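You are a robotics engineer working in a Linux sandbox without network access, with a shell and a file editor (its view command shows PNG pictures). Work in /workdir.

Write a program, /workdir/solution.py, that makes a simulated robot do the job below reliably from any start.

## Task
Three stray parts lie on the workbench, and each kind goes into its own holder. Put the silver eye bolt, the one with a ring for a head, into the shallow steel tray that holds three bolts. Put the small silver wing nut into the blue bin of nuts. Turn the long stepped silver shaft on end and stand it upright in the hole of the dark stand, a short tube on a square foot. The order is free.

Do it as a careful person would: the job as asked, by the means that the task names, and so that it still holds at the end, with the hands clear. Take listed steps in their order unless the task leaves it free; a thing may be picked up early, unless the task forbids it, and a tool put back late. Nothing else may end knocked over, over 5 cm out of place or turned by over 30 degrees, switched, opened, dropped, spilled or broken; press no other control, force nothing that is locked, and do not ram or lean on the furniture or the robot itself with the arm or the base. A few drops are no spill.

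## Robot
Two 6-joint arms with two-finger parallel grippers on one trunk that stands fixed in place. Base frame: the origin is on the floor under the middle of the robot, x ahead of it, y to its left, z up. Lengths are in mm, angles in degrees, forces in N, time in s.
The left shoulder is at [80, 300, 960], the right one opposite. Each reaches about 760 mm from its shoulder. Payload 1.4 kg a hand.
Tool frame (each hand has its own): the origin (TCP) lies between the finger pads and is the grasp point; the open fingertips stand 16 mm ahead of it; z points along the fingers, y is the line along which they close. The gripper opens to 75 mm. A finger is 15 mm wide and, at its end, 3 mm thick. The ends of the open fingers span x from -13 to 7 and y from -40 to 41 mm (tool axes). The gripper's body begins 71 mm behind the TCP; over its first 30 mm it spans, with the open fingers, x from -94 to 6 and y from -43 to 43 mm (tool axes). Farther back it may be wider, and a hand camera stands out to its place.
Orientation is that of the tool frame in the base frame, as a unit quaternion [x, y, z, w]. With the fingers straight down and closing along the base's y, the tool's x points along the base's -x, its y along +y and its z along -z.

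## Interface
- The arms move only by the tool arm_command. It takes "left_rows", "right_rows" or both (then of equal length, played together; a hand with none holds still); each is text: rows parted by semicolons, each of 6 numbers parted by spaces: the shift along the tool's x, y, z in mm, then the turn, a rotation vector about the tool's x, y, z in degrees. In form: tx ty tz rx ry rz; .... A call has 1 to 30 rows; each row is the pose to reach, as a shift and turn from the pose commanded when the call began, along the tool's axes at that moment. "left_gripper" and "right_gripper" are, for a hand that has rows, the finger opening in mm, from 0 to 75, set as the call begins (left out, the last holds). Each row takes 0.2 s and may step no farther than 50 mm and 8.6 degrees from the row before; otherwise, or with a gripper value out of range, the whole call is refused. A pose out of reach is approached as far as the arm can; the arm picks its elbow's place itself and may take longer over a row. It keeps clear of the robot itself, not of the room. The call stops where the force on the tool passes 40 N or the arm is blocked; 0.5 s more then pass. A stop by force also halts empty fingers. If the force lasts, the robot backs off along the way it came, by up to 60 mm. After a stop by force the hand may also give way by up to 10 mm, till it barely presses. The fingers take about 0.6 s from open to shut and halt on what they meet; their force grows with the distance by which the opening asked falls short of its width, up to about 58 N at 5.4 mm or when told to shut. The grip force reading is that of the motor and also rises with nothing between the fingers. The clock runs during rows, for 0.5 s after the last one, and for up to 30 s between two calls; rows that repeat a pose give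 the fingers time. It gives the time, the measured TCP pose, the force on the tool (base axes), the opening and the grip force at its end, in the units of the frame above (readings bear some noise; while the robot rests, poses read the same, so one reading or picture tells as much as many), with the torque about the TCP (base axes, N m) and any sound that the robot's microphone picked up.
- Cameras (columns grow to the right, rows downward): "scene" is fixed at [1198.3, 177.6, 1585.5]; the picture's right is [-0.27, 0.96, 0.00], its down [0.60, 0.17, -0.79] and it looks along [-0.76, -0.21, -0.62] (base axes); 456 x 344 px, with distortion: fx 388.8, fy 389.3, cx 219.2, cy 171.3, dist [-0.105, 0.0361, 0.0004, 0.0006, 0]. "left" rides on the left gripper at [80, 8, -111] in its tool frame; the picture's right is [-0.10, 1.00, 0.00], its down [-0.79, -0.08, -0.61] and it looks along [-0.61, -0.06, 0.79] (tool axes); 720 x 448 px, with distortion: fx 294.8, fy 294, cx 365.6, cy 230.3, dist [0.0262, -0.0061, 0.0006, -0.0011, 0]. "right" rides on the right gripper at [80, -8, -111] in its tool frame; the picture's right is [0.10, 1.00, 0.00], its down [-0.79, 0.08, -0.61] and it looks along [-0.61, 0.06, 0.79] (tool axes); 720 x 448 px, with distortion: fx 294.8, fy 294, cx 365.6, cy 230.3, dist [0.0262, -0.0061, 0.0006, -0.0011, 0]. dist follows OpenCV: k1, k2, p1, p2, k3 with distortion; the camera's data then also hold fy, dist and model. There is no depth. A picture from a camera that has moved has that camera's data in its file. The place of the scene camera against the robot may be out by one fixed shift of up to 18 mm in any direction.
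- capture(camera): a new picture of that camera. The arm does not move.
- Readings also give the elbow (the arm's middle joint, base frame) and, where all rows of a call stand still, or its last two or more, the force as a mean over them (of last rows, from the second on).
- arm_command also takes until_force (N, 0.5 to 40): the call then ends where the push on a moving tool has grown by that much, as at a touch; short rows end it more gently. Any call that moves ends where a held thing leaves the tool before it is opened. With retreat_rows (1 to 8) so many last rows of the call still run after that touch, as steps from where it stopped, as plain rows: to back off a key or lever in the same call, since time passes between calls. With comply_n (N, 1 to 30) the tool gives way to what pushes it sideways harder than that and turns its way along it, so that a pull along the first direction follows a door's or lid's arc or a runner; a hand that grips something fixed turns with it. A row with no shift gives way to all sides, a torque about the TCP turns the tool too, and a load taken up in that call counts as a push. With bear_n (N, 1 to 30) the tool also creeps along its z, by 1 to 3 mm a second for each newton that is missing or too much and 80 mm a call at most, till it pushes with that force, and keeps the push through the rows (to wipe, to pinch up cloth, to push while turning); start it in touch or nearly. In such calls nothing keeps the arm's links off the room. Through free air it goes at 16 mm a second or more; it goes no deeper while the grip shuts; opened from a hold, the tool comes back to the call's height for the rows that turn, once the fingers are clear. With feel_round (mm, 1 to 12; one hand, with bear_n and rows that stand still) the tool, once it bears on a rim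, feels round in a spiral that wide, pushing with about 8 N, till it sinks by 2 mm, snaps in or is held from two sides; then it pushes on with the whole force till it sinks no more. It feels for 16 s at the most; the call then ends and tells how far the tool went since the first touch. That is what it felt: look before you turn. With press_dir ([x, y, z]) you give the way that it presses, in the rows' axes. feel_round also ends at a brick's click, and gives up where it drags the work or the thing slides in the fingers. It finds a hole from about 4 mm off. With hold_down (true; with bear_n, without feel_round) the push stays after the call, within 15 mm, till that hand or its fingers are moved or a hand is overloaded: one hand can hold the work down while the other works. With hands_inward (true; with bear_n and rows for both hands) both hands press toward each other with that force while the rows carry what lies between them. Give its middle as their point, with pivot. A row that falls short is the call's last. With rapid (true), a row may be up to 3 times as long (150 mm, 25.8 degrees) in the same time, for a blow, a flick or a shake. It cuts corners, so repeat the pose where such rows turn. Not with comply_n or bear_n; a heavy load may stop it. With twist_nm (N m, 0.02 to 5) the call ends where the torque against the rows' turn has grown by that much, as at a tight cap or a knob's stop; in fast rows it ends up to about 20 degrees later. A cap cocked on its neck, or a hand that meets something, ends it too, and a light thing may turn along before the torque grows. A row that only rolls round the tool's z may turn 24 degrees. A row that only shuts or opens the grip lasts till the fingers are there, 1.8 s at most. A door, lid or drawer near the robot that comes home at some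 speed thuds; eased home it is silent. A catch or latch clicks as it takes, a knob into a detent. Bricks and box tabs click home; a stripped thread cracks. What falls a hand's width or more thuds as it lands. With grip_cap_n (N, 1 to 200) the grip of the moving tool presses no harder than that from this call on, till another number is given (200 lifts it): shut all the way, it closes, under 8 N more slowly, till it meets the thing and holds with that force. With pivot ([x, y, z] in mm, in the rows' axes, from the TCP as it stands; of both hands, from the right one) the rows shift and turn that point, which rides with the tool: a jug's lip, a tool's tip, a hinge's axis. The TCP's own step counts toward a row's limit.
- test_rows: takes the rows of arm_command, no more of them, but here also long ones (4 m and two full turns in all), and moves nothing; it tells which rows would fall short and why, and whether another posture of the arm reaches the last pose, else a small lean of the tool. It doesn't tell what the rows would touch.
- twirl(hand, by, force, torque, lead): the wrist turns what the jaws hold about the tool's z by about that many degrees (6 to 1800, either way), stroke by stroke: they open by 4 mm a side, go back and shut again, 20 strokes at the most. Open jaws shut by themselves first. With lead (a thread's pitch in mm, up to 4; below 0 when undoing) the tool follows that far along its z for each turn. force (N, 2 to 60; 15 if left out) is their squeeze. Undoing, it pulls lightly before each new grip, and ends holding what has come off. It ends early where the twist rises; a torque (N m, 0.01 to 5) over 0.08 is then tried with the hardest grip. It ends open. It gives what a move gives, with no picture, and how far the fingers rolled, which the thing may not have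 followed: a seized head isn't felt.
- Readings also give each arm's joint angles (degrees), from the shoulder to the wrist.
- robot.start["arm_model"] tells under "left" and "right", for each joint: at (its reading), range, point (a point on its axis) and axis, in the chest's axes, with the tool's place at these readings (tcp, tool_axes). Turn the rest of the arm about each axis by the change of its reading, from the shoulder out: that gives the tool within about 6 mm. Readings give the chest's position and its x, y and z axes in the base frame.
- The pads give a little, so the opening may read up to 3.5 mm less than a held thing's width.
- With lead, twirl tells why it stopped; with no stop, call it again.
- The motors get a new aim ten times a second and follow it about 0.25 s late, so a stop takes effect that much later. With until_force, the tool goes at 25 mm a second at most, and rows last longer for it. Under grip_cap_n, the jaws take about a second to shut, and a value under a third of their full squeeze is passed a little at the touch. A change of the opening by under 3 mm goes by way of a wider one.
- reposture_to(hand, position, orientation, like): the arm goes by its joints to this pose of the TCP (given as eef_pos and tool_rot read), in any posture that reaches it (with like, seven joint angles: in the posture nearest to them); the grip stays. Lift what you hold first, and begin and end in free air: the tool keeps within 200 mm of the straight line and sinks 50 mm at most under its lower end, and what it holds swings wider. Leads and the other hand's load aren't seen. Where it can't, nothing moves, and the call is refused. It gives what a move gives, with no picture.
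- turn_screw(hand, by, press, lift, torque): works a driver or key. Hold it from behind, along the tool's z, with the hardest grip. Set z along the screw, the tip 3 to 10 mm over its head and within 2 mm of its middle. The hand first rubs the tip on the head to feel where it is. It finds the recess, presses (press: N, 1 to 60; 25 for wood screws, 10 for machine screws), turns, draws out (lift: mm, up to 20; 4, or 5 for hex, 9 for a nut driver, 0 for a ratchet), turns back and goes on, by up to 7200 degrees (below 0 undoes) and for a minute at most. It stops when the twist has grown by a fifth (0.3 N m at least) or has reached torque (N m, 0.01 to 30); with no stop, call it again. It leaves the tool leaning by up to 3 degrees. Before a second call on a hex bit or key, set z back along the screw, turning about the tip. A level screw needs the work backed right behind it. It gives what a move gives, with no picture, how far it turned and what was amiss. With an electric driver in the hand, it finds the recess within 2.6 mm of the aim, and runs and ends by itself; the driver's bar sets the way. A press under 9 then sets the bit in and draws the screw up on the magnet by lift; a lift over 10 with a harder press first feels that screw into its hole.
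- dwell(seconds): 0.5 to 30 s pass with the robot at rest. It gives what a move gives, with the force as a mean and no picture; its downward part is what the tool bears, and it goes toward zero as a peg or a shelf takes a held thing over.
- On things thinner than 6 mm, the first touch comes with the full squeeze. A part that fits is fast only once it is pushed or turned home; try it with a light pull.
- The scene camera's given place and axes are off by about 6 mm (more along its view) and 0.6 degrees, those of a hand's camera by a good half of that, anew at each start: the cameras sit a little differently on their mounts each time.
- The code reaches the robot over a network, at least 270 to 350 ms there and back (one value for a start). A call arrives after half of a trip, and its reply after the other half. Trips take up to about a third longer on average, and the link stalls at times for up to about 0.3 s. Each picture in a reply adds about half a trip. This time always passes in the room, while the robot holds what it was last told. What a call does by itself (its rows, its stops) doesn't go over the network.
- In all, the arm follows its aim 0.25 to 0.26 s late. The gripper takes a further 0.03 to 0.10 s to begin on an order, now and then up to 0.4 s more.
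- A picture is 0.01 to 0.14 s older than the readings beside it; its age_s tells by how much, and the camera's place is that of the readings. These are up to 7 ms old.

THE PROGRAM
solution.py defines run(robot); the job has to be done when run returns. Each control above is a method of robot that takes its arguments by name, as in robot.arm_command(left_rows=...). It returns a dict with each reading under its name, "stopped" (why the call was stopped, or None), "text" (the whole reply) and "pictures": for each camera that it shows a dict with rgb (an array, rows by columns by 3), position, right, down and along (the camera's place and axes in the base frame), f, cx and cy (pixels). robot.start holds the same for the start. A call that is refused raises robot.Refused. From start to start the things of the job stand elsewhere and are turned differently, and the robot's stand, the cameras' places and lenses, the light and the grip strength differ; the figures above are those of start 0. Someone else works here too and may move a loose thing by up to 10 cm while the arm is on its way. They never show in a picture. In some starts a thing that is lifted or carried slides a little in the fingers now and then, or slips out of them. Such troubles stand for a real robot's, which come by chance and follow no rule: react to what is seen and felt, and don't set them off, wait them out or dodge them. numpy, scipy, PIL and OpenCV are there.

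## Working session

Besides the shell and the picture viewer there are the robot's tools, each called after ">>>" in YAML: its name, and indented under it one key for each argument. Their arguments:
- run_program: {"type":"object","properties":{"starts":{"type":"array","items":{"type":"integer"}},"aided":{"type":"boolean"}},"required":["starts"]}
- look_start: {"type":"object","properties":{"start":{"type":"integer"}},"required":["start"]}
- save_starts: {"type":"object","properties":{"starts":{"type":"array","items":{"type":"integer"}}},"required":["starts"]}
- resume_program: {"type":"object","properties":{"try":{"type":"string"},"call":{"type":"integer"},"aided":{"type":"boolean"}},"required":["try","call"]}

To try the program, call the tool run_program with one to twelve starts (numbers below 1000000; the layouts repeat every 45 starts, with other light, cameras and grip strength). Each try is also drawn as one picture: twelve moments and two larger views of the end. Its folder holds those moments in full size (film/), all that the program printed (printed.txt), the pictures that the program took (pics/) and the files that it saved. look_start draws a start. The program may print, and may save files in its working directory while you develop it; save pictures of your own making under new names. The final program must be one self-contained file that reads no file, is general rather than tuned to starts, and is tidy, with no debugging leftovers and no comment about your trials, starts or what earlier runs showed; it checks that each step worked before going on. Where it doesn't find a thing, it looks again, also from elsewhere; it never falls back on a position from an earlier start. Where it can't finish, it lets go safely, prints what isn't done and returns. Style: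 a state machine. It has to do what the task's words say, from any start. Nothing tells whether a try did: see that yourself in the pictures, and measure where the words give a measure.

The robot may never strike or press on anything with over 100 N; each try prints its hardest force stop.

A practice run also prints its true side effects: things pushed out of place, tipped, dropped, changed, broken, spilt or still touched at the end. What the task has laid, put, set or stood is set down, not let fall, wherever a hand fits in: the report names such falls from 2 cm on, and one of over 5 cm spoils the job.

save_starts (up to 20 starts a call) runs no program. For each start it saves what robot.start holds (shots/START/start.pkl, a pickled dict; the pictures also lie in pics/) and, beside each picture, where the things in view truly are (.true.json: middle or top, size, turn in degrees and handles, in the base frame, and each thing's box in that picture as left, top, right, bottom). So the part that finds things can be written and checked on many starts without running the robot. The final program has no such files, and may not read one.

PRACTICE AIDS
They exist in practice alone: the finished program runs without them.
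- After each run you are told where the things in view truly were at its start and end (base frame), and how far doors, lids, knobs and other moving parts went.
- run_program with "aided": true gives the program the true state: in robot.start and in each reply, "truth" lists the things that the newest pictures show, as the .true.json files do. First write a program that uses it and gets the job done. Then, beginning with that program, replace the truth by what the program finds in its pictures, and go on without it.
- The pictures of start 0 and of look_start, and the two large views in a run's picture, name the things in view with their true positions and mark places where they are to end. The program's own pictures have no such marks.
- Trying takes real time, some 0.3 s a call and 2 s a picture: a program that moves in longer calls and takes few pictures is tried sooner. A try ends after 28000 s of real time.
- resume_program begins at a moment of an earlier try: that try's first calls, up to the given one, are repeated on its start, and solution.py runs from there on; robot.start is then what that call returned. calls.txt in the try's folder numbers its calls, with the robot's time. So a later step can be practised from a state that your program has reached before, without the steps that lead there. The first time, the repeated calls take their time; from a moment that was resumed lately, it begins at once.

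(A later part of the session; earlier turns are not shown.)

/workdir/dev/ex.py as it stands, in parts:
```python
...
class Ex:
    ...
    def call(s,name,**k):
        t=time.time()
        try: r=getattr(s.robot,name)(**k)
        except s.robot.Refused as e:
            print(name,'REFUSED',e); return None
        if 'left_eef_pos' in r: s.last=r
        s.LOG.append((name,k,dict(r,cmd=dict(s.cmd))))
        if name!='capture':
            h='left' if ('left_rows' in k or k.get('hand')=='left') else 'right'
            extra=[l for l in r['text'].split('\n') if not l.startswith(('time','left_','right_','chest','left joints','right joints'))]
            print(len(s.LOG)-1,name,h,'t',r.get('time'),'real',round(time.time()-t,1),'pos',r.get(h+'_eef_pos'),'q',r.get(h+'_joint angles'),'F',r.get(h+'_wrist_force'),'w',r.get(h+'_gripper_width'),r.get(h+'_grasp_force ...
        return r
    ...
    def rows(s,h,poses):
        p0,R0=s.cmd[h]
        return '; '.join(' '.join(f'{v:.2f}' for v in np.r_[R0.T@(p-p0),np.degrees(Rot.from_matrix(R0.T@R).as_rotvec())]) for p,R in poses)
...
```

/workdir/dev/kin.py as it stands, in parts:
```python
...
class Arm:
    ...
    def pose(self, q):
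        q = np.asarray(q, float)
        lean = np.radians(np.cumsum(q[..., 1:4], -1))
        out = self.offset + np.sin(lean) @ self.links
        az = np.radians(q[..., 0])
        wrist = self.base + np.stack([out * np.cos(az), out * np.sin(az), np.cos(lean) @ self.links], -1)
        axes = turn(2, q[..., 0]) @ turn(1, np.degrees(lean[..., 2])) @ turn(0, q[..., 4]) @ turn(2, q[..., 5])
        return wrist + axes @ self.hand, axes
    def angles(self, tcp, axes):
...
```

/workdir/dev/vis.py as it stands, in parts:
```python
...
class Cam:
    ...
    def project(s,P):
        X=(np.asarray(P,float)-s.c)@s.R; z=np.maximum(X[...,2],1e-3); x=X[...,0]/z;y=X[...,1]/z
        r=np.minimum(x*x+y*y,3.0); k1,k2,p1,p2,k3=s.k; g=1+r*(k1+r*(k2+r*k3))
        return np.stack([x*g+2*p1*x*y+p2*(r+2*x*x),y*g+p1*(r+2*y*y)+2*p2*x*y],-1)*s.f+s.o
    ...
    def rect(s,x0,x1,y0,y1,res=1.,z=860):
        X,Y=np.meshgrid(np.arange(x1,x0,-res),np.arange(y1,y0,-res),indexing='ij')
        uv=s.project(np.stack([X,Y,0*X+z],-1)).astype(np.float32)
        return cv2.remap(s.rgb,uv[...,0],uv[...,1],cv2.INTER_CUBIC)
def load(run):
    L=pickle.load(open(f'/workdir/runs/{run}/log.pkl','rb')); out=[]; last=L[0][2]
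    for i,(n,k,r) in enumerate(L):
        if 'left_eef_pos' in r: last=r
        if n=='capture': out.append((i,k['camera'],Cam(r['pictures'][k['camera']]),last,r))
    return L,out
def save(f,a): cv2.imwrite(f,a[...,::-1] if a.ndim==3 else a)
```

```bash
cd /workdir; cat > dev/reg.py <<'E'
import numpy as np,cv2,pickle
from scipy.spatial.transform import Rotation as Rot
from scipy.optimize import least_squares
from vis import *
def rv(v): return Rot.from_rotvec(v).as_matrix()
BENCH=860.
AREA=(450,900,-450,500)
def blur(a,s): return cv2.GaussianBlur(a,(0,0),s)
def grid(area,res,z=BENCH):
    x,y=np.meshgrid(np.arange(area[0],area[1],res),np.arange(area[2],area[3],res),indexing='ij')
    return np.stack([x,y,np.full_like(x,z)],-1).astype(float)
def prep(v):
    a=np.log(blur(v.rgb.astype(np.float32),1.0)+8)
    chroma=np.stack([a[...,0]-a[...,1],a[...,1]-a[...,2]],-1); light=a.mean(-1)
    uv=v.project(grid((500,850,-400,450),8.)).reshape(-1,2).round().astype(int); h,w=light.shape
    uv=uv[(uv>=0).all(1)&(uv[:,0]<w)&(uv[:,1]<h)]
    c=chroma[uv[:,1],uv[:,0]]; l=light[uv[:,1],uv[:,0]]
    warm=(c.sum(1)>0.12)&(c[:,0]<0.35)&(l>4.5)
    if warm.sum()<20: v.wood=np.zeros((h,w),np.float32); v.grey=light; return
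    wood=np.median(c[warm],0); wl=np.median(l[warm])
    along=chroma@wood/(wood@wood); across=chroma@np.array([wood[1],-wood[0]])/np.linalg.norm(wood)
    m=(along>0.5)&(along<1.8)&(abs(across)<0.06)&(light>wl-0.9)
    m=cv2.morphologyEx(m.astype(np.uint8),cv2.MORPH_CLOSE,np.ones((3,3),np.uint8))
    m=cv2.morphologyEx(m,cv2.MORPH_OPEN,np.ones((7,7),np.uint8))
    v.wood=cv2.erode(m,np.ones((5,5),np.uint8)).astype(np.float32)
    v.grey=np.log(v.rgb.astype(np.float32).mean(-1)+8)
def texture(v,res,fine,area=AREA):
    G=grid(area,res); uv=v.project(G).astype(np.float32)
    m=cv2.remap(v.wood,uv[...,0],uv[...,1],cv2.INTER_NEAREST)
    d=G-v.c; dist=np.linalg.norm(d,axis=-1)
    m*=(-d[...,2]/dist>0.25)&(d@v.R[:,2]>0.45*dist)
    g=cv2.remap(v.grey,uv[...,0],uv[...,1],cv2.INTER_LINEAR)*m
    t=blur(g,fine/res)/(blur(m,fine/res)+1e-4)-blur(g,4*fine/res)/(blur(m,4*fine/res)+1e-4)
    return np.tanh(t/0.04)*m,m
def match(ta,tb,res,half,reach,step,area=AREA,least=0.4):
    (a,ma),(b,mb)=ta,tb; h,r=int(half/res),int(reach/res); s=int(step/res)
    b=cv2.copyMakeBorder(b,r,r,r,r,cv2.BORDER_CONSTANT,value=0)
    cover=cv2.blur(ma,(2*h+1,2*h+1))*(cv2.blur(mb,(2*h+1,2*h+1))>0.4)
    out=[]
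    for i in range(h,a.shape[0]-h,s):
        for j in range(h,a.shape[1]-h,s):
            if cover[i,j]<0.65: continue
            c=cv2.matchTemplate(b[i-h:i+h+2*r+1,j-h:j+h+2*r+1]+np.float32(1e-4),a[i-h:i+h+1,j-h:j+h+1],cv2.TM_CCORR_NORMED)
            u,w=np.unravel_index(c.argmax(),c.shape)
            if c[u,w]<least or not(0<u<2*r and 0<w<2*r): continue
            du=(c[u+1,w]-c[u-1,w])/2/(2*c[u,w]-c[u+1,w]-c[u-1,w]+1e-9); dw=(c[u,w+1]-c[u,w-1])/2/(2*c[u,w]-c[u,w+1]-c[u,w-1]+1e-9)
            out.append((i,j,i+u+du-r,j+w+dw-r,c[u,w]))
    out=np.array(out).reshape(-1,5); o=np.array([area[0],area[2]])
    return out[:,:2]*res+o,out[:,2:4]*res+o,out[:,4]
def bearing(v,P): return (np.c_[P,np.full(len(P),BENCH)]-v.c)@v.R
def hit(c,R,b):
    d=b@R.T; return (c+d*((BENCH-c[2])/d[:,2])[:,None])[:,:2]
def pair(a,b,verbose=False):
    """correspondences as camera-frame rays"""
    c,R=a.c.copy(),a.R.copy(); import copy; a=copy.copy(a); res=None
    for r,fine,half,reach,step,tol in ((2.,2.,30,60,20,5),(1.,1.5,20,12,18,2.),(1.,1.2,16,4,16,1.2)):
        A,B,s=match(texture(a,r,fine),texture(b,r,fine),r,half,reach,step)
        if len(A)<8: return None
        if tol>3: H,inl=cv2.estimateAffine2D(A,B,method=cv2.RANSAC,ransacReprojThreshold=tol,maxIters=5000)
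        else: H,inl=cv2.findHomography(A,B,cv2.RANSAC,tol)
        if H is None: return None
        inl=inl.ravel()>0
        if verbose: print('  ',len(A),inl.sum(),np.median(s[inl]).round(2),end='')
        if inl.sum()<8: return None
        ba=bearing(a,A[inl]);bb=bearing(b,B[inl])
        f=lambda x:np.r_[(hit(c+x[:3],rv(x[3:]/300)@R,ba)-B[inl]).ravel()/(tol/2),x[:3]/15,x[3:]/25]
        x=least_squares(f,np.zeros(6),loss='soft_l1').x; a.c=c+x[:3];a.R=rv(x[3:]/300)@R
    return (ba,bb) if inl.sum()>=15 and inl.mean()>0.5 else None
E
cat > /tmp/t.py <<'E'
import sys,time; sys.path.insert(0,'dev')
from reg import *
L,V=load('005_start0')
C=[Cam(L[0][2]['pictures']['scene'])]+[v[2] for v in V]
for c in C: prep(c)
ims=[np.uint8(128+127*texture(C[i],1.,1.2)[0])[::-1,::-1] for i in (0,3,5,27)]
save('/tmp/a.png',np.vstack([np.hstack(ims[:2]),np.hstack(ims[2:])]))
for i in range(len(C)):
    t=time.time()
    print(i,end=''); p=pair(C[i],C[3],True); print(' |',end=''); p=pair(C[i],C[0],True); print(' ',round(time.time()-t,1))
E
python3 /tmp/t.py
```

```text
0   211 140 0.72   214 187 0.87   193 161 0.9 |   389 389 1.0   529 529 1.0   687 687 1.0  2.4
1   119 107 0.82   173 146 0.9   214 178 0.91 |   93 65 0.68   149 136 0.89   188 171 0.9  1.8
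2   228 204 0.86   311 270 0.92   374 316 0.93 |   187 135 0.74   269 249 0.91   332 308 0.92  1.9
3   269 269 1.0   376 376 1.0   485 485 1.0 |   184 125 0.74   242 223 0.87   308 274 0.9  2.2
4   171 163 0.84   218 191 0.89   259 227 0.9 |   145 112 0.73   181 154 0.86   235 190 0.88  1.9
5   181 178 0.88   241 221 0.92   310 276 0.92 |   130 102 0.68   181 144 0.82   216 180 0.86  2.0
6   135 122 0.81   179 163 0.85   220 167 0.87 |   114 68 0.63   145 117 0.77   183 143 0.81  1.8
7   200 178 0.82   246 209 0.88   289 239 0.9 |   161 98 0.7   224 192 0.86   283 243 0.89  2.0
8   155 146 0.83   203 176 0.86   239 194 0.89 |   129 69 0.69   130 100 0.81   172 144 0.84  1.8
9   94 85 0.73   130 122 0.76   158 132 0.81 |   95 74 0.66   140 122 0.77   165 132 0.83  1.7
10   70 69 0.77   108 96 0.83   131 102 0.87 |   61 45 0.65   80 61 0.78   93 66 0.86  1.6
11   96 89 0.77   135 112 0.85   160 125 0.87 |   84 62 0.77   118 97 0.91   147 129 0.93  1.8
12   89 86 0.76   129 111 0.83   154 127 0.86 |   76 56 0.62   113 94 0.78   138 113 0.83  1.7
13   53 50 0.72   82 74 0.8   100 86 0.84 |   55 46 0.67   93 87 0.82   113 100 0.86  1.7
14   136 116 0.8   195 177 0.85   247 211 0.87 |   104 63 0.7   145 117 0.83   179 128 0.88  2.0
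15   142 126 0.76   194 168 0.85   232 194 0.87 |   107 60 0.62   156 130 0.77   194 159 0.83  2.0
16   103 87 0.73   141 120 0.78   184 141 0.82 |   89 58 0.61   128 97 0.72   160 104 0.78  1.9
17   105 89 0.76   141 120 0.79   180 121 0.81 |   93 53 0.7   121 89 0.83   152 119 0.86  1.9
18   135 105 0.81   190 173 0.86   247 204 0.88 |   104 76 0.66   149 127 0.81   183 152 0.86  1.8
19   184 180 0.82   243 207 0.89   312 256 0.91 |   128 80 0.7   192 165 0.82   235 202 0.89  1.8
20   74 63 0.87   114 106 0.89   147 114 0.89 |   41 29 0.61   45 33 0.75   57 39 0.81  1.5
21 |  0.1
22   75 71 0.76   110 87 0.83   133 86 0.85 |   66 35 0.56   76 58 0.72   94 76 0.8  1.8
23   78 68 0.7   95 87 0.74   130 102 0.79 |   74 44 0.64   86 65 0.75   100 87 0.77  1.7
24 |  0.1
25   205 159 0.69   220 189 0.82   191 154 0.9 |   383 383 0.99   519 517 0.99   679 672 0.98  2.3
26   80 59 0.66   103 80 0.89   115 93 0.9 |   177 128 0.73   209 195 0.84   260 239 0.87  1.9
27   116 77 0.65   174 146 0.89   176 141 0.91 |   216 128 0.77   302 280 0.88   378 342 0.89  2.1
28   105 73 0.66   166 139 0.88   204 180 0.9 |   152 105 0.66   253 224 0.88   323 280 0.9  2.0
29   102 69 0.66   160 112 0.83   157 134 0.87 |   83 71 0.63   142 124 0.85   176 157 0.87  1.9
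30   107 81 0.67   158 139 0.84   183 132 0.86 |   192 124 0.75   284 264 0.84   361 317 0.87  1.8
31   25 15 0.55   84 51 0.72   92 62 0.79 |   54 44 0.59   80 55 0.76   106 69 0.81  1.5
32   48 17 0.57   109 76 0.8   85 48 0.81 |   44 39 0.67   80 71 0.78   105 84 0.82  1.6
33   8 4 0.44 |   77 65 0.67   107 101 0.79   133 108 0.82  0.9
34 |   28 26 0.73   50 41 0.81   63 47 0.88  0.7
35   63 43 0.61   85 70 0.74   102 80 0.77 |   68 57 0.66   113 89 0.76   131 112 0.8  1.5
36 |   41 33 0.65   46 36 0.75   55 43 0.84  0.7
37 |   12 11 0.62   16 11 0.68   17 16 0.69  0.6
38 |  0.1
39 |  0.1
```

View /tmp/a.png

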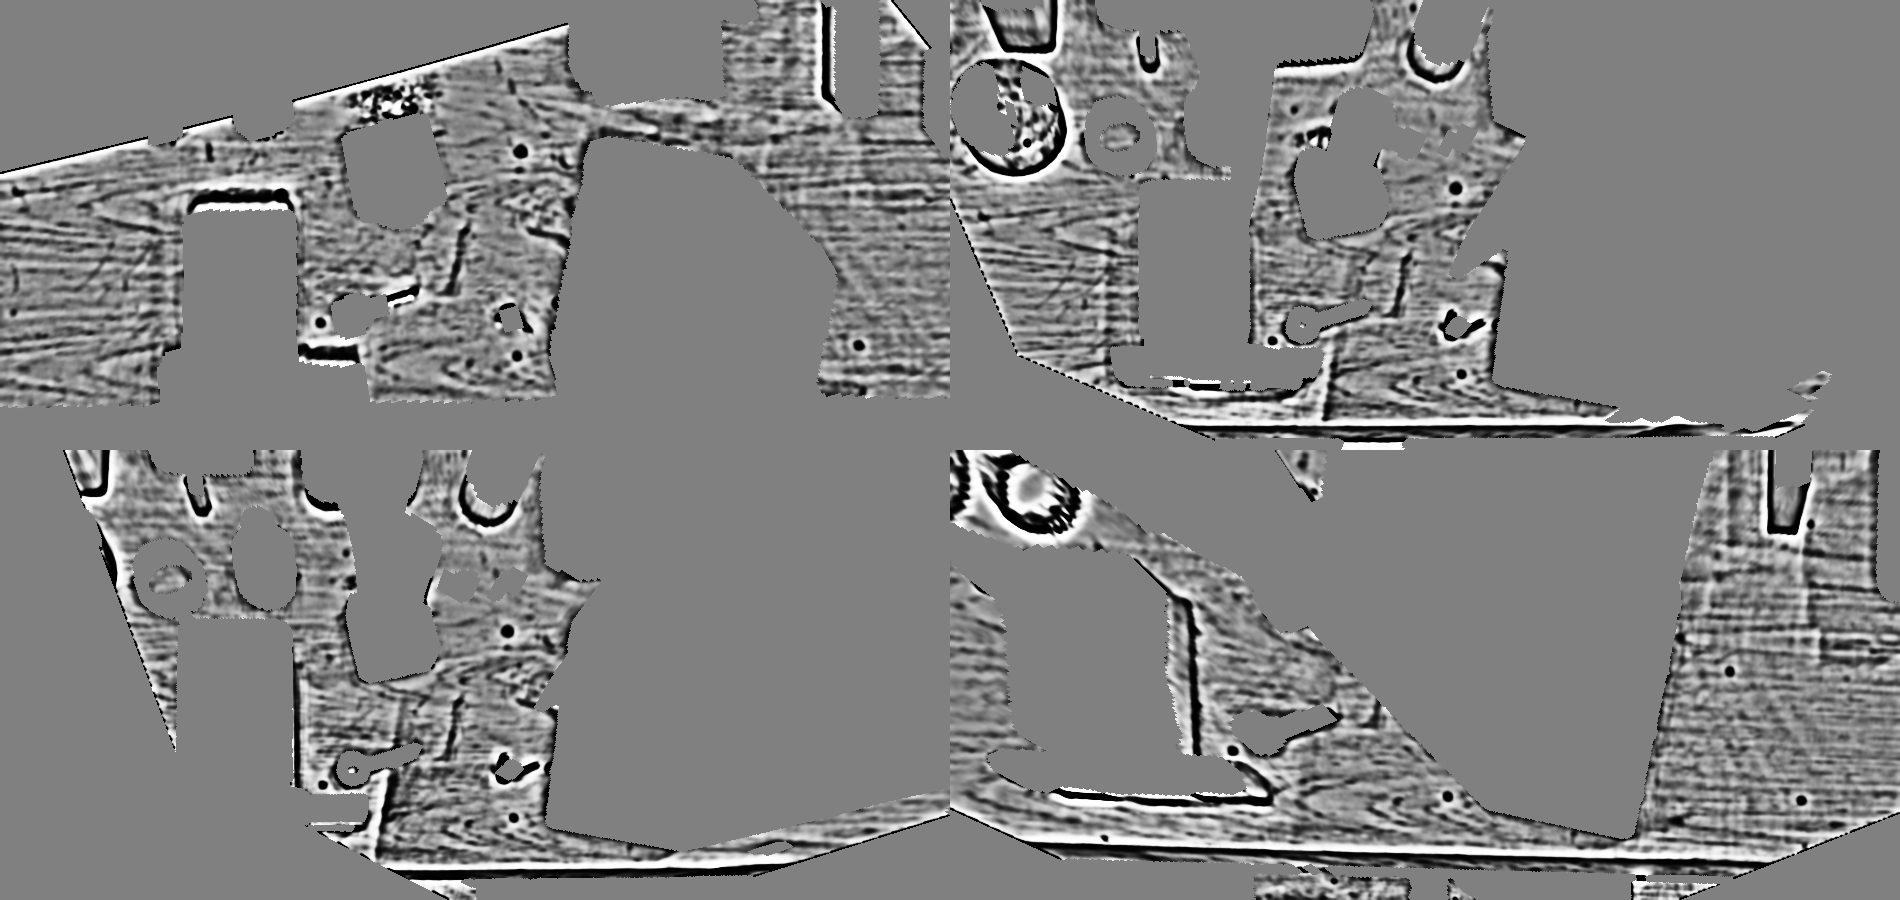

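```bash
cd /workdir; cat > dev/ba.py <<'E'
import sys,time,os; sys.path.insert(0,'/workdir/dev')
from reg import *
from kin import Arm
from scipy.sparse import lil_matrix
def solve(run):
    L,V=load(run)
    C=[Cam(L[0][2]['pictures']['scene'])]+[v[2] for v in V]
    f=f'/tmp/pairs_{run}.pkl'
    if os.path.exists(f): P=pickle.load(open(f,'rb'))
    else:
        for c in C: prep(c)
        P={}
        for i in range(1,len(C)):
            if V[i-1][1]=='scene': continue
            for j in {0,3,i-1,27}:
                if j!=i and (j==0 or V[j-1][1]!='scene'):
                    p=pair(C[i],C[j])
                    if p is not None: P[i,j]=(p[0][::2],p[1][::2])
        pickle.dump(P,open(f,'wb'))
    n=len(C); used=sorted({k for p in P for k in p})
    def poses(x):
        x=x.reshape(n,6); return [(C[i].c+x[i,:3],rv(x[i,3:]/300)@C[i].R) for i in range(n)]
    W=np.tile([1/60]*3+[1/100]*3,(n,1)); W[0]=[1/3]*3+[1/3]*3
    def fun(x):
        ps=poses(x)
        return np.concatenate([(hit(*ps[i],a)-hit(*ps[j],b)).ravel()/(0.5) for (i,j),(a,b) in P.items()]+[x*W.ravel()])
    m=len(fun(np.zeros(6*n))); S=lil_matrix((m,6*n)); k=0
    for (i,j),(a,b) in P.items():
        S[k:k+2*len(a),6*i:6*i+6]=1; S[k:k+2*len(a),6*j:6*j+6]=1; k+=2*len(a)
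    for i in range(6*n): S[k+i,i]=1
    from scipy.optimize._numdiff import approx_derivative,group_columns
    S=S.tocsr(); g=group_columns(S)
    x=np.zeros(6*n)
    for it in range(12):
        r=fun(x); Jm=approx_derivative(fun,x,method='2-point',abs_step=1e-4,sparsity=(S,g)); w=1/np.sqrt(1+r*r) if it>2 else np.ones(m); w[k:]=1
        if it>=0:
            # forbid the shrinking bias: hold the scene camera height
            pass
        Jw=Jm.multiply(w[:,None]); H=(Jm.T@Jw).toarray(); H[2,2]+=1e6
        x-=np.linalg.solve(H,Jm.T@(w*r))
    print(run,'rms mm',np.sqrt(np.mean(fun(x)[:k]**2))*.5,'scene',x[:6].round(1))
    return L,V,C,poses(x),used
if __name__=='__main__':
    for run in sys.argv[1:]:
        L,V,C,ps,used=solve(run); pickle.dump((ps,used),open(f'/tmp/poses_{run}.pkl','wb'))
E
python3 dev/ba.py 005_start0 005_start13 & python3 dev/ba.py 005_start4; wait
cat > /tmp/t.py <<'E'
import sys; sys.path.insert(0,'dev')
from ba import *
np.set_printoptions(precision=1,suppress=True,linewidth=170,formatter={'float':lambda v:f'{v:6.1f}'})
for run in ['005_start0']:
    L,V=load(run); ps,used=pickle.load(open(f'/tmp/poses_{run}.pkl','rb'))
    for i in used[1:]:
        _,h,cam,r,_=V[i-1]; A=Arm(L[0][2],h)
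        p=np.array(r[h+'_eef_pos']);R=Rot.from_quat(r[h+'_tool_rot']).as_matrix()
        D=ps[i][1]@cam.R.T; Rt=D@R; pt=ps[i][0]+D@(p-cam.c)
        q=A.angles(p,R)[0]; qt=A.angles(pt,Rt)[0]; dq=qt-q
        print(h[0],i,q.round(),'dp',pt-p,'dR',np.degrees(Rot.from_matrix(D).as_rotvec()),'dq',np.r_[dq,dq[1:4].sum()])
E
python3 /tmp/t.py
```

```text
005_start4 rms mm 1.0345767395493566 scene [ 1.8 -0.4 -0.  -0.9 -1.  -3. ]
005_start0 rms mm 0.5037458683990667 scene [ 0.4  0.5 -0.  -2.9  2.2  1.1]
005_start13 rms mm 0.45300099345501454 scene [-0.7  0.1 -0.   1.8 -3.7 -0.4]
l 1 [  -0.0   18.0   66.0   89.0   -0.0    0.0] dp [  -8.1    0.2    5.3] dR [  -0.3   -2.6   -0.3] dq [   0.2   -4.3    4.3   -2.6    0.4    0.5   -2.6]
l 2 [  -0.0   24.0   47.0   89.0   -0.0   -0.0] dp [  -8.6    0.2    7.7] dR [  -0.2   -2.5   -0.4] dq [   0.1   -4.7    5.3   -3.1    0.4    0.4   -2.5]
l 3 [ -17.0   26.0   44.0   89.0    0.0   -0.0] dp [  -7.8   -2.0    7.1] dR [  -0.7   -2.3   -0.2] dq [  -0.6   -4.3    5.1   -3.2   -0.1   -0.3   -2.5]
l 4 [ -31.0   34.0   34.0   86.0   -0.0   -0.0] dp [  -8.2   -5.3    5.9] dR [  -1.0   -2.1   -0.3] dq [  -1.3   -4.1    5.8   -4.0   -0.7   -0.8   -2.3]
l 5 [ -21.0   40.0   36.0   80.0   -0.0   -0.0] dp [  -7.7   -4.4    5.8] dR [  -0.7   -2.2   -0.4] dq [  -0.9   -4.8    7.2   -4.8   -0.3   -0.4   -2.3]
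l 6 [ -25.0   39.0   41.0   79.0   -1.0   46.0] dp [  -3.2   -1.2    6.4] dR [  -0.8   -2.2   -0.1] dq [  -0.4   -3.6    5.1   -3.8   -0.3   -0.2   -2.4]
l 7 [ -17.0   39.0   41.0   79.0    1.0  -46.0] dp [  -8.9   -7.9    6.2] dR [  -0.7   -2.2   -0.6] dq [  -1.2   -4.5    6.5   -4.4   -0.2   -0.6   -2.4]
l 8 [ -16.0   34.0   50.0   78.0    2.0  -94.0] dp [  -6.5  -12.0    9.0] dR [  -1.0   -2.4   -0.5] dq [  -1.6   -3.3    4.0   -3.3   -0.1   -1.1   -2.6]
l 9 [ -27.0   33.0   52.0   78.0   -2.0   94.0] dp [   1.0   -2.7    8.9] dR [  -1.1   -2.5   -0.1] dq [  -0.3   -2.2    2.3   -2.8   -0.2   -0.1   -2.7]
l 10 [ -15.0   35.0   51.0   82.0   -1.0   85.0] dp [   0.3   -0.3    8.1] dR [  -0.6   -2.7   -0.2] dq [  -0.1   -2.9    3.3   -3.2   -0.1    0.2   -2.8]
l 11 [  -3.0   36.0   51.0   83.0    1.0  -84.0] dp [  -5.0   -8.3    8.0] dR [  -0.6   -2.6   -0.4] dq [  -0.9   -4.0    5.0   -3.7    0.4   -0.6   -2.7]
l 12 [ -10.0   40.0   48.0   84.0    1.0  -84.0] dp [  -5.0   -8.9    6.8] dR [  -0.9   -2.6   -0.2] dq [  -1.1   -4.0    5.4   -4.2    0.3   -1.0   -2.7]
l 13 [ -21.0   42.0   46.0   84.0   -1.0   84.0] dp [   1.2   -0.9    6.0] dR [  -0.9   -2.5   -0.0] dq [  -0.1   -2.8    3.7   -3.6   -0.1   -0.1   -2.7]
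l 14 [ -16.0   47.0   32.0   67.0    0.0    0.0] dp [  -7.6   -2.8    6.0] dR [  -0.4   -2.2   -0.5] dq [  -0.6   -5.4    8.9   -5.8   -0.2    0.1   -2.2]
l 15 [ -22.0   52.0   30.0   74.0    0.0    0.0] dp [  -6.2   -1.8    4.4] dR [  -0.7   -2.2   -0.2] dq [  -0.5   -5.4    9.3   -6.2   -0.3   -0.2   -2.3]
l 16 [ -22.0   54.0   28.0   62.0   -1.0   28.0] dp [  -4.8    0.8    5.9] dR [  -0.6   -2.1   -0.2] dq [  -0.2   -5.2    9.2   -6.2   -0.2    0.2   -2.2]
l 17 [ -17.0   54.0   28.0   62.0    1.0  -28.0] dp [  -9.0   -5.6    5.0] dR [  -0.5   -2.1   -0.6] dq [  -0.9   -5.8   10.4   -6.8   -0.3   -0.1   -2.2]
l 18 [  -3.0   41.0   38.0   73.0   29.0    8.0] dp [  -6.6    1.1    5.4] dR [   0.0   -2.6   -0.4] dq [   0.1   -4.9    7.5   -5.0    0.1    0.5   -2.3]
l 19 [ -20.0   41.0   37.0   74.0  -29.0   -8.0] dp [  -8.6   -2.9    5.2] dR [  -0.9   -1.9   -0.1] dq [  -0.6   -4.7    7.0   -4.2   -0.1   -0.6   -1.8]
l 20 [ -11.0   31.0   41.0   59.0   -0.0   -0.0] dp [  -8.6   -2.2    9.4] dR [  -0.1   -2.1   -0.5] dq [  -0.5   -4.1    5.5   -3.4   -0.2    0.2   -2.1]
l 22 [ -13.0   39.0   50.0   33.0    4.0  -67.0] dp [  -9.9   -9.1    9.8] dR [  -0.2   -2.1   -0.7] dq [  -1.2   -3.3    4.6   -3.4   -0.5    0.1   -2.1]
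l 23 [ -22.0   39.0   51.0   33.0   -4.0   67.0] dp [  -4.3    1.4   11.8] dR [  -0.4   -2.3   -0.1] dq [  -0.1   -2.8    3.7   -3.3   -0.3    0.4   -2.3]
r 26 [  -0.0   12.0   60.0   92.0    0.0   -0.0] dp [  -5.9  -17.2    2.0] dR [  -1.1    2.1    0.9] dq [  -2.4    1.0   -1.9    2.9    0.2   -3.5    2.0]
r 27 [  15.0   16.0   49.0   91.0   -0.0    0.0] dp [  -4.1  -18.4    1.0] dR [  -1.7    1.7    0.8] dq [  -2.2    0.4   -1.3    2.9    0.0   -3.2    2.1]
r 28 [  26.0   28.0   34.0   88.0   -0.0    0.0] dp [  -1.6  -18.7   -0.7] dR [  -2.2    1.4    0.6] dq [  -1.8    0.3   -1.0    3.0   -0.0   -2.8    2.2]
r 29 [  30.0   25.0   42.0   84.0    2.0  -36.0] dp [   2.7  -17.4    1.3] dR [  -2.2    1.3    0.7] dq [  -1.9    1.2   -2.7    3.6   -0.1   -2.9    2.1]
r 30 [  23.0   27.0   37.0   89.0   -2.0   36.0] dp [  -6.7  -14.7   -2.4] dR [  -2.1    1.5    1.0] dq [  -1.1   -0.5    0.4    2.4    0.3   -2.6    2.3]
r 31 [  18.0   31.0   32.0   71.0   -0.0    0.0] dp [  -1.4  -14.2   -4.2] dR [  -1.9    1.8    0.7] dq [  -1.4    1.2   -2.4    3.5   -0.6   -2.4    2.3]
r 32 [  23.0   26.0   45.0   64.0    3.0  -56.0] dp [   5.3  -14.6   -0.3] dR [  -1.9    1.6    0.5] dq [  -1.8    2.4   -4.7    4.4   -0.7   -2.5    2.1]
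r 33 [  13.0   26.0   45.0   64.0   -4.0   56.0] dp [  -5.5  -10.5   -9.2] dR [  -1.8    2.0    0.9] dq [  -1.0   -0.0    0.5    1.9   -0.3   -2.3    2.4]
r 34 [  12.0   19.0   60.0   56.0   -4.0   95.0] dp [  -4.7   -4.0   -8.2] dR [  -1.7    2.2    0.8] dq [  -0.3    0.7   -1.0    2.9    0.1   -1.7    2.6]
r 35 [  24.0   19.0   60.0   56.0    4.0  -95.0] dp [   6.5  -10.2    1.4] dR [  -1.9    1.6    0.6] dq [  -1.5    2.3   -4.7    4.4   -0.7   -2.3    2.0]
r 36 [   5.0   39.0   36.0   53.0  -28.0   52.0] dp [  -2.9  -10.0   -9.9] dR [  -1.2    1.7    0.8] dq [  -1.1    1.0   -1.0    2.9   -0.8   -2.3    2.8]
r 37 [  27.0   39.0   36.0   54.0   28.0  -52.0] dp [   7.7  -15.9    2.0] dR [  -2.1    2.6    0.4] dq [  -2.0    3.6   -7.9    6.4   -1.3   -2.4    2.1]
```

```bash
cd /workdir; cat > /tmp/t.py <<'E'
import sys; sys.path.insert(0,'dev')
from ba import *
np.set_printoptions(precision=1,suppress=True,linewidth=170,formatter={'float':lambda v:f'{v:6.2f}'})
def model(A,q,x,sgn):
    lean=np.radians(np.cumsum(q[1:4]))
    s=np.sin(lean)
    t4=s[2]; t3=t4*0.3+s[1]; t2=(t3+1.2*s[0])/2
    qq=q+x[:6]+np.r_[0,x[18]*t2,x[19]*t3,x[20]*t4,0,0]+x[21:27]*sgn
    p,R=A.pose(qq)
    B=rv(np.radians(x[9:12])); p=A.base+B@(p-A.base)+x[6:9]; R=B@R
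    return p+R@x[12:15],R@rv(np.radians(x[15:18]))
sig=np.r_[[2]*6,[15]*3,[1]*3,[3]*3,[.5]*3,[1]*3,[.3]*6]
for run in ['005_start0','005_start4','005_start13']:
  L,V=load(run); ps,used=pickle.load(open(f'/tmp/poses_{run}.pkl','rb'))
  for hand in ('left','right'):
    A=Arm(L[0][2],hand); D=[]; prev=A.angles(np.array(L[0][2][hand+'_eef_pos']),Rot.from_quat(L[0][2][hand+'_tool_rot']).as_matrix())[0]
    for i in range(1,len(V)+1):
        _,h,cam,r,_=V[i-1]
        if h!=hand: continue
        p=np.array(r[h+'_eef_pos']);R=Rot.from_quat(r[h+'_tool_rot']).as_matrix()
        q=A.angles(p,R)[0]; sg=np.tanh((q-prev)/1.5); prev=q
        if i not in used: continue
        d=ps[i][1]@cam.R.T; D.append((q,sg,ps[i][0]+d@(p-cam.c),d@R))
    def f(x):
        o=[]
        for q,sg,pt,Rt in D:
            p,R=model(A,q,x,sg); o.append(np.r_[pt-p,np.degrees(Rot.from_matrix(Rt@R.T).as_rotvec())])
        return np.array(o)
    for name,keep in (('all',np.ones(27)),('noback',np.r_[np.ones(21),np.zeros(6)])):
        x=least_squares(lambda x:np.r_[(f(x*keep)/[1,1,1,.2,.2,.2]).ravel(),x/sig],np.zeros(27),loss='soft_l1').x*keep
        print(run,hand,name,'rms',np.sqrt((f(x)**2).mean(0)))
        if name=='all': print('   dq',x[:6],'base',x[6:12],'\n   mount',x[12:18],'sag',x[18:21],'back',x[21:])
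E
python3 /tmp/t.py
```

```text
005_start0 left all rms [  0.48   0.73   0.47   0.04   0.05   0.06]
   dq [  0.24   0.37  -0.87  -2.28   0.60   0.45] base [-15.43  -2.83   5.83   0.15  -0.64   0.06] 
   mount [  5.89   1.55   0.95  -0.07   0.29  -0.00] sag [  0.88  -0.16   0.27] back [ -0.10  -0.05  -0.02  -0.03  -0.09  -0.06]
005_start0 left noback rms [  0.49   0.88   0.56   0.07   0.06   0.12]
005_start0 right all rms [  1.13   0.89   0.50   0.11   0.22   0.07]
   dq [  0.25   0.40  -0.54   1.76   0.34  -0.88] base [  2.97 -10.51   8.42  -0.17  -0.55   0.06] 
   mount [  3.33  -6.06   2.84   0.17   0.03   0.01] sag [  0.76   0.44  -0.06] back [ -0.13  -0.08  -0.03  -0.02  -0.10  -0.11]
005_start0 right noback rms [  1.28   1.04   0.56   0.13   0.23   0.14]
005_start4 left all rms [  0.31   0.45   0.39   0.09   0.05   0.09]
   dq [  0.24   0.24   0.15  -1.13   1.28  -0.92] base [-16.13   6.52   1.89   0.16  -0.80   0.06] 
   mount [  5.32  -4.38  -3.60   0.02  -0.02   0.00] sag [  0.41   0.34   0.24] back [ -0.09  -0.04  -0.01  -0.01  -0.08  -0.03]
005_start4 left noback rms [  0.36   0.69   0.42   0.12   0.06   0.11]
005_start4 right all rms [  0.71   0.99   1.54   0.21   0.17   0.17]
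   dq [ -0.22  -0.18  -1.16  -1.25  -0.24  -2.53] base [-22.21   8.26  -4.96  -0.38  -0.34  -0.06] 
   mount [  1.83   0.18  -3.20   0.30   0.10  -0.10] sag [  0.68  -0.08   0.22] back [ -0.14   0.00  -0.00  -0.01  -0.04  -0.07]
005_start4 right noback rms [  0.82   1.48   1.66   0.20   0.19   0.18]
005_start13 left all rms [  0.29   0.42   0.27   0.07   0.04   0.06]
   dq [ -0.49   0.80   0.03   2.27  -2.99  -0.42] base [ 17.68  -0.97   0.47  -0.19  -0.89  -0.12] 
   mount [ -1.59   0.81  -0.71  -0.31  -0.20  -0.04] sag [  0.41   0.11   0.41] back [ -0.12  -0.07  -0.02  -0.02  -0.06  -0.04]
005_start13 left noback rms [  0.46   0.87   0.52   0.08   0.04   0.13]
005_start13 right all rms [  0.92   1.04   1.64   0.29   0.12   0.20]
   dq [  0.38  -0.66  -0.46  -0.68   2.22  -2.72] base [  2.11   6.01  -0.62   0.07  -0.32   0.09] 
   mount [  2.92  -4.69  -5.78  -0.09   0.14  -0.05] sag [  0.62   0.50   0.19] back [ -0.14   0.05   0.07   0.02  -0.20  -0.06]
005_start13 right noback rms [  1.05   0.99   1.77   0.28   0.14   0.24]
```

```bash
cd /workdir
cat > /tmp/t.py <<'E'
import sys; sys.path.insert(0,'dev')
from ba import *
np.set_printoptions(precision=1,suppress=True,linewidth=170,formatter={'float':lambda v:f'{v:6.2f}'})
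for run in ['005_start0','005_start13']:
  L,V=load(run)
  for hand in ('left','right'):
    A=Arm(L[0][2],hand); D=[]
    for n,k,r in L:
        if n=='arm_command' and hand+'_rows' in k:
            p0,R0=r['cmd'][hand]; rows=np.array([x.split() for x in k[hand+'_rows'].split(';')],float)
            qc=A.angles(p0+R0@rows[-1,:3],R0@rv(np.radians(rows[-1,3:])))[0]; q0=A.angles(p0,R0)[0]
            q=A.angles(np.array(r[hand+'_eef_pos']),Rot.from_quat(r[hand+'_tool_rot']).as_matrix())[0]
            D.append((qc-q0,q-qc))
    D=np.array(D)
    for s in (1,-1):
        print(run,hand,s,'mean',np.array([D[s*D[:,0,j]>2,1,j].mean() for j in range(6)]),'sd',np.array([D[s*D[:,0,j]>2,1,j].std() for j in range(6)]))
ims=[]
for i in range(8):
    s=pickle.load(open(f'shots/{i}/start.pkl','rb'))
    ims.append(s['pictures']['left']['rgb'][170:260,260:480])
for run in ['005_start0','005_start4','005_start13']:
    L,V=load(run); ims.append(V[6][2].rgb[170:260,260:480])
ims.append(ims[0]*0)
save('/tmp/a.png',cv2.resize(np.vstack([np.hstack(ims[i:i+3]) for i in range(0,12,3)]),None,fx=2,fy=2,interpolation=cv2.INTER_CUBIC))
E
python3 /tmp/t.py
```

```text
005_start0 left 1 mean [ -0.19  -0.56  -0.42  -1.08  -0.31  -0.35] sd [  0.11   0.49   0.68   0.58   0.18   0.17]
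005_start0 left -1 mean [  0.06   0.83   0.76   0.50   0.15   0.37] sd [  0.19   0.28   0.84   0.39   0.07   0.10]
005_start0 right 1 mean [ -0.25  -0.29  -0.00  -0.19  -0.41  -0.32] sd [  0.09   0.35   0.47   0.45   0.11   0.17]
005_start0 right -1 mean [  0.24   0.68  -0.11   0.31   0.24   0.45] sd [  0.04   0.26   0.46   0.44   0.12   0.14]
005_start13 left 1 mean [ -0.18  -0.45  -0.50  -0.17  -0.29  -0.24] sd [  0.08   0.33   0.37   0.23   0.18   0.12]
005_start13 left -1 mean [  0.06   0.85   0.18   0.47   0.34   0.30] sd [  0.11   0.15   0.60   0.19   0.10   0.15]
005_start13 right 1 mean [ -0.11  -0.80  -0.03  -0.28  -0.22  -0.21] sd [  0.05   0.14   0.42   0.36   0.14   0.15]
005_start13 right -1 mean [  0.27   0.54   0.80   0.08   0.36   0.35] sd [  0.11   0.19   0.18   0.29   0.04   0.17]
```

View /tmp/a.png

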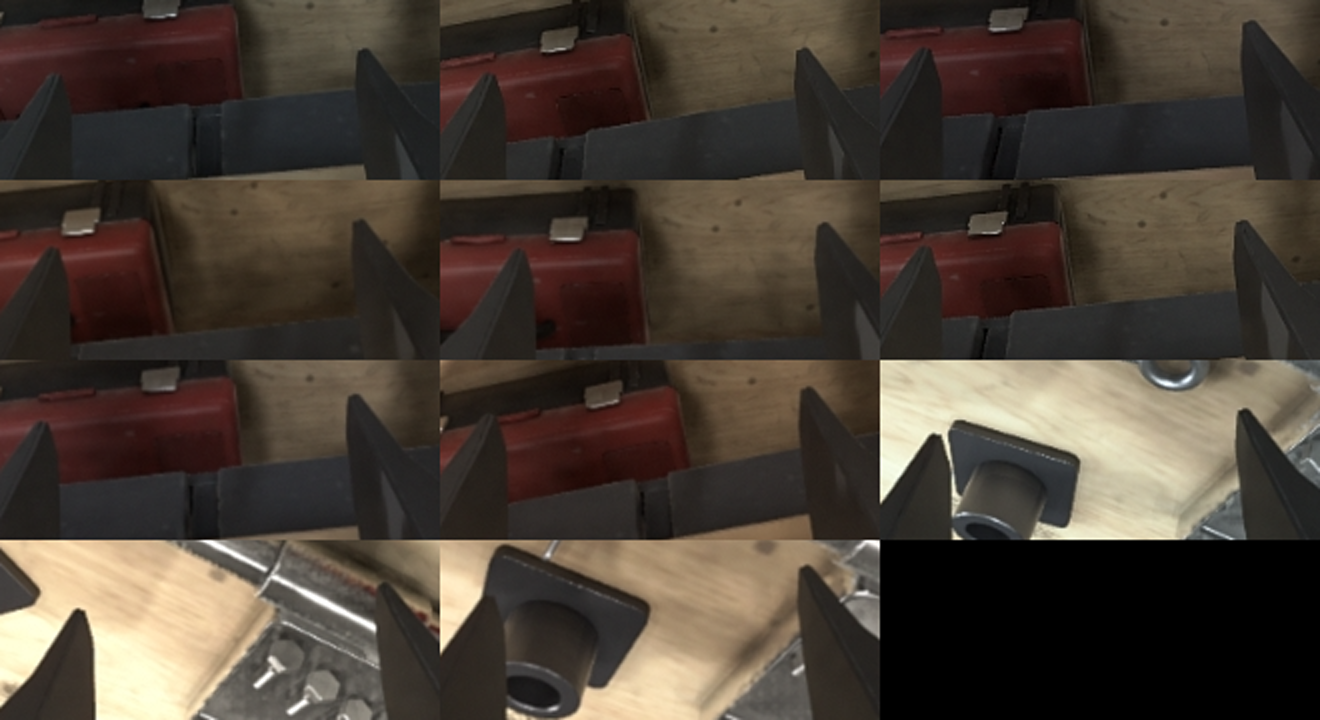

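```bash
cd /workdir; cat > dev/meas.py <<'E'
import sys; sys.path.insert(0,'/workdir/dev')
from ba import *
def cams(run):
    L,V=load(run); ps,used=pickle.load(open(f'/tmp/poses_{run}.pkl','rb'))
    C=[Cam(L[0][2]['pictures']['scene'])]+[v[2] for v in V]
    for c,(p,R) in zip(C,ps): c.c,c.R=p,R
    return L,V,C
def ruled(c,x0,x1,y0,y1,res,z,step=10):
    a=c.rect(x0,x1,y0,y1,res,z).copy()
    for x in range(x0,x1,step):
        for y in range(y0,y1,step): cv2.circle(a,(int((y1-y)/res),int((x1-x)/res)),1,(255,0,0) if x%50==0 or y%50==0 else (0,160,255),-1)
    cv2.putText(a,f'x{x1} y{y1} z{z} cam {c.c.round()}',(3,14),0,0.5,(255,255,0),1)
    return a
E
cat > /tmp/t.py <<'E'
import sys; sys.path.insert(0,'dev')
from meas import *
L,V,C=cams('005_start0')
ims=[ruled(C[i],490,570,120,340,0.3,876) for i in (2,10,11,18,19,20)]
A=np.vstack([np.hstack(ims[i:i+2]) for i in (0,2,4)])
B=np.hstack([ruled(C[i],670,790,40,160,0.33,z) for i,z in ((17,908),(22,908),(17,868),(22,860))])
save('/tmp/a.png',np.vstack([A[:,:B.shape[1]],B]))
E
python3 /tmp/t.py
```

```text
(no output)
```

View /tmp/a.png

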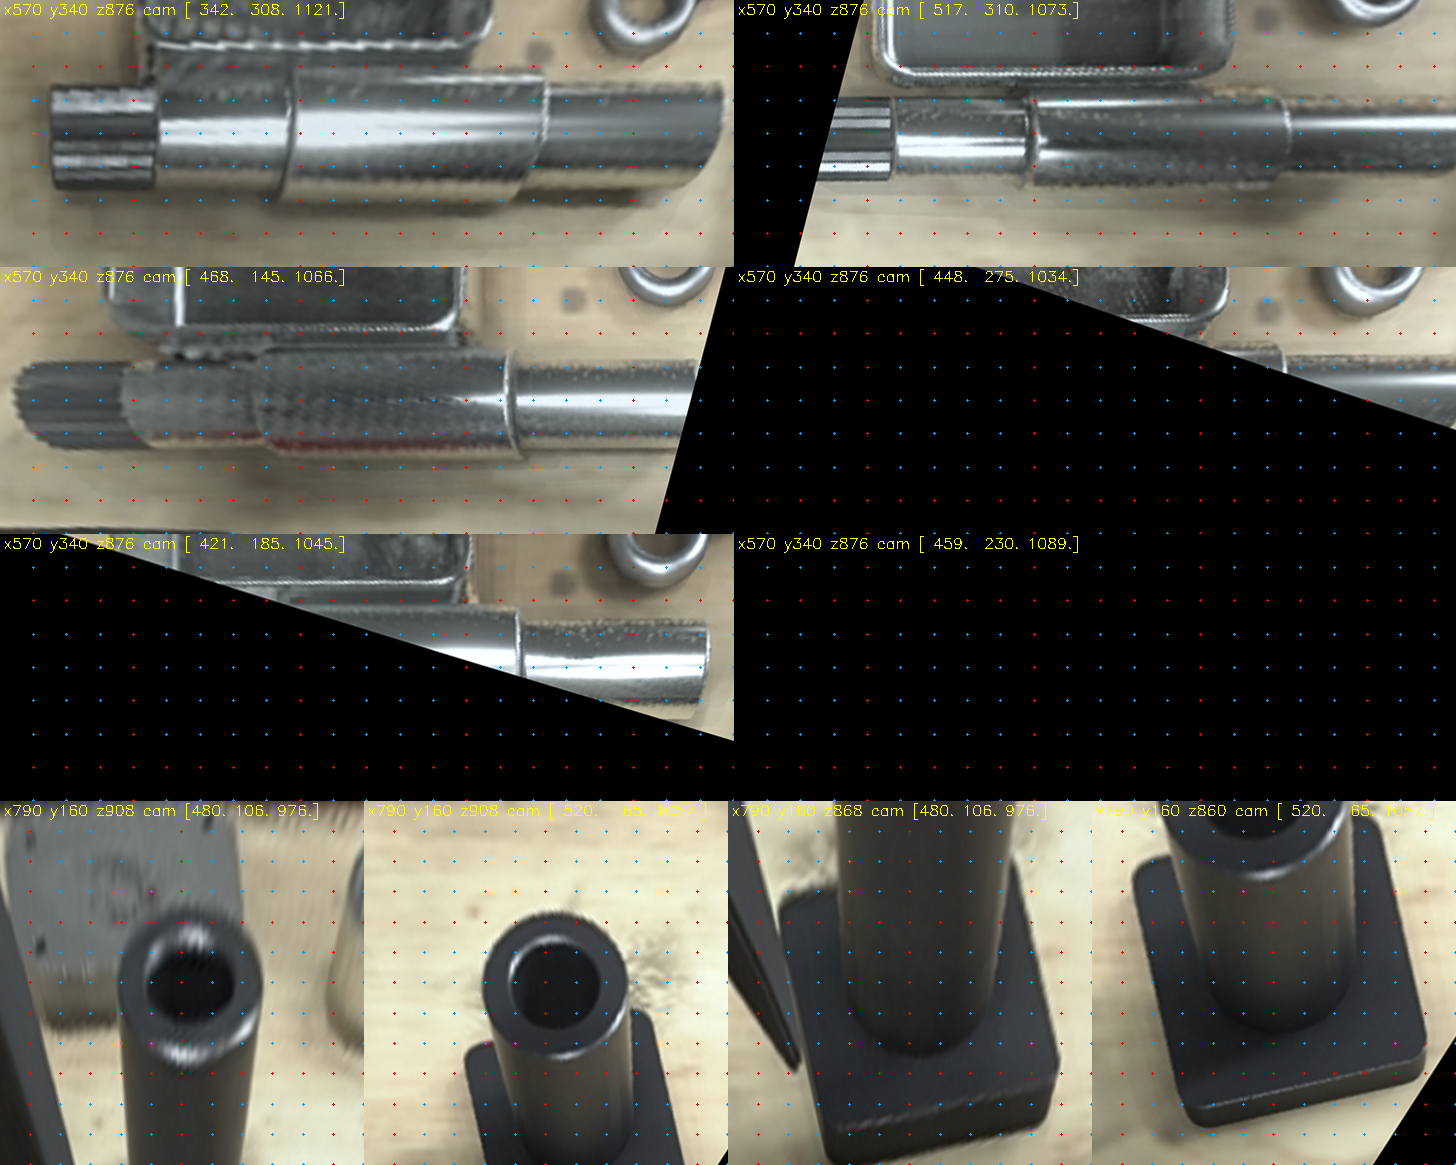

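```bash
cd /workdir
cat > /tmp/t.py <<'E'
import sys; sys.path.insert(0,'dev')
from meas import *
import copy
def side(c,p,R,ax,fixed,res=0.6):
    a,b=np.meshgrid(np.arange(-170,130,res),np.arange(-330,40,res),indexing='ij')
    P=np.zeros(a.shape+(3,)); P[...,ax]=a; P[...,2]=b; P[...,1-ax]=fixed
    uv=c.project(p+P@R.T).astype(np.float32); im=cv2.remap(c.rgb,uv[...,0],uv[...,1],cv2.INTER_CUBIC)
    im=np.uint8(255*(im/255)**0.55)
    for x in range(-160,130,20):
        for z in range(-320,40,20): cv2.circle(im,(int((z+330)/res),int((x+170)/res)),1+(x==0 or z==0),(255,0,0) if x%100==0 or z%100==0 else (0,255,0),-1)
    d=R.T@(c.c-p); cv2.putText(im,f'cam in tool {d.round()}',(3,14),0,0.5,(255,255,0),1)
    return im
ims=[]
for run,i in (('005_start0',36),('005_start4',38),('005_start13',38),('005_start13',25)):
    L,V,C=cams(run); r=V[i-1][3]; p=np.array(r['left_eef_pos']);R=Rot.from_quat(r['left_tool_rot']).as_matrix()
    ims.append(side(C[i],p,R,0,0))
for i in (9,36):
    s=pickle.load(open(f'shots/{i}/start.pkl','rb')); h='right' if i==9 else 'left'
    ims.append(side(Cam(s['pictures']['scene']),np.array(s[h+'_eef_pos']),Rot.from_quat(s[h+'_tool_rot']).as_matrix(),0,0))
save('/tmp/a.png',np.vstack([np.hstack(ims[i:i+3]) for i in (0,3)]))
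E
python3 /tmp/t.py
```

```text
(no output)
```

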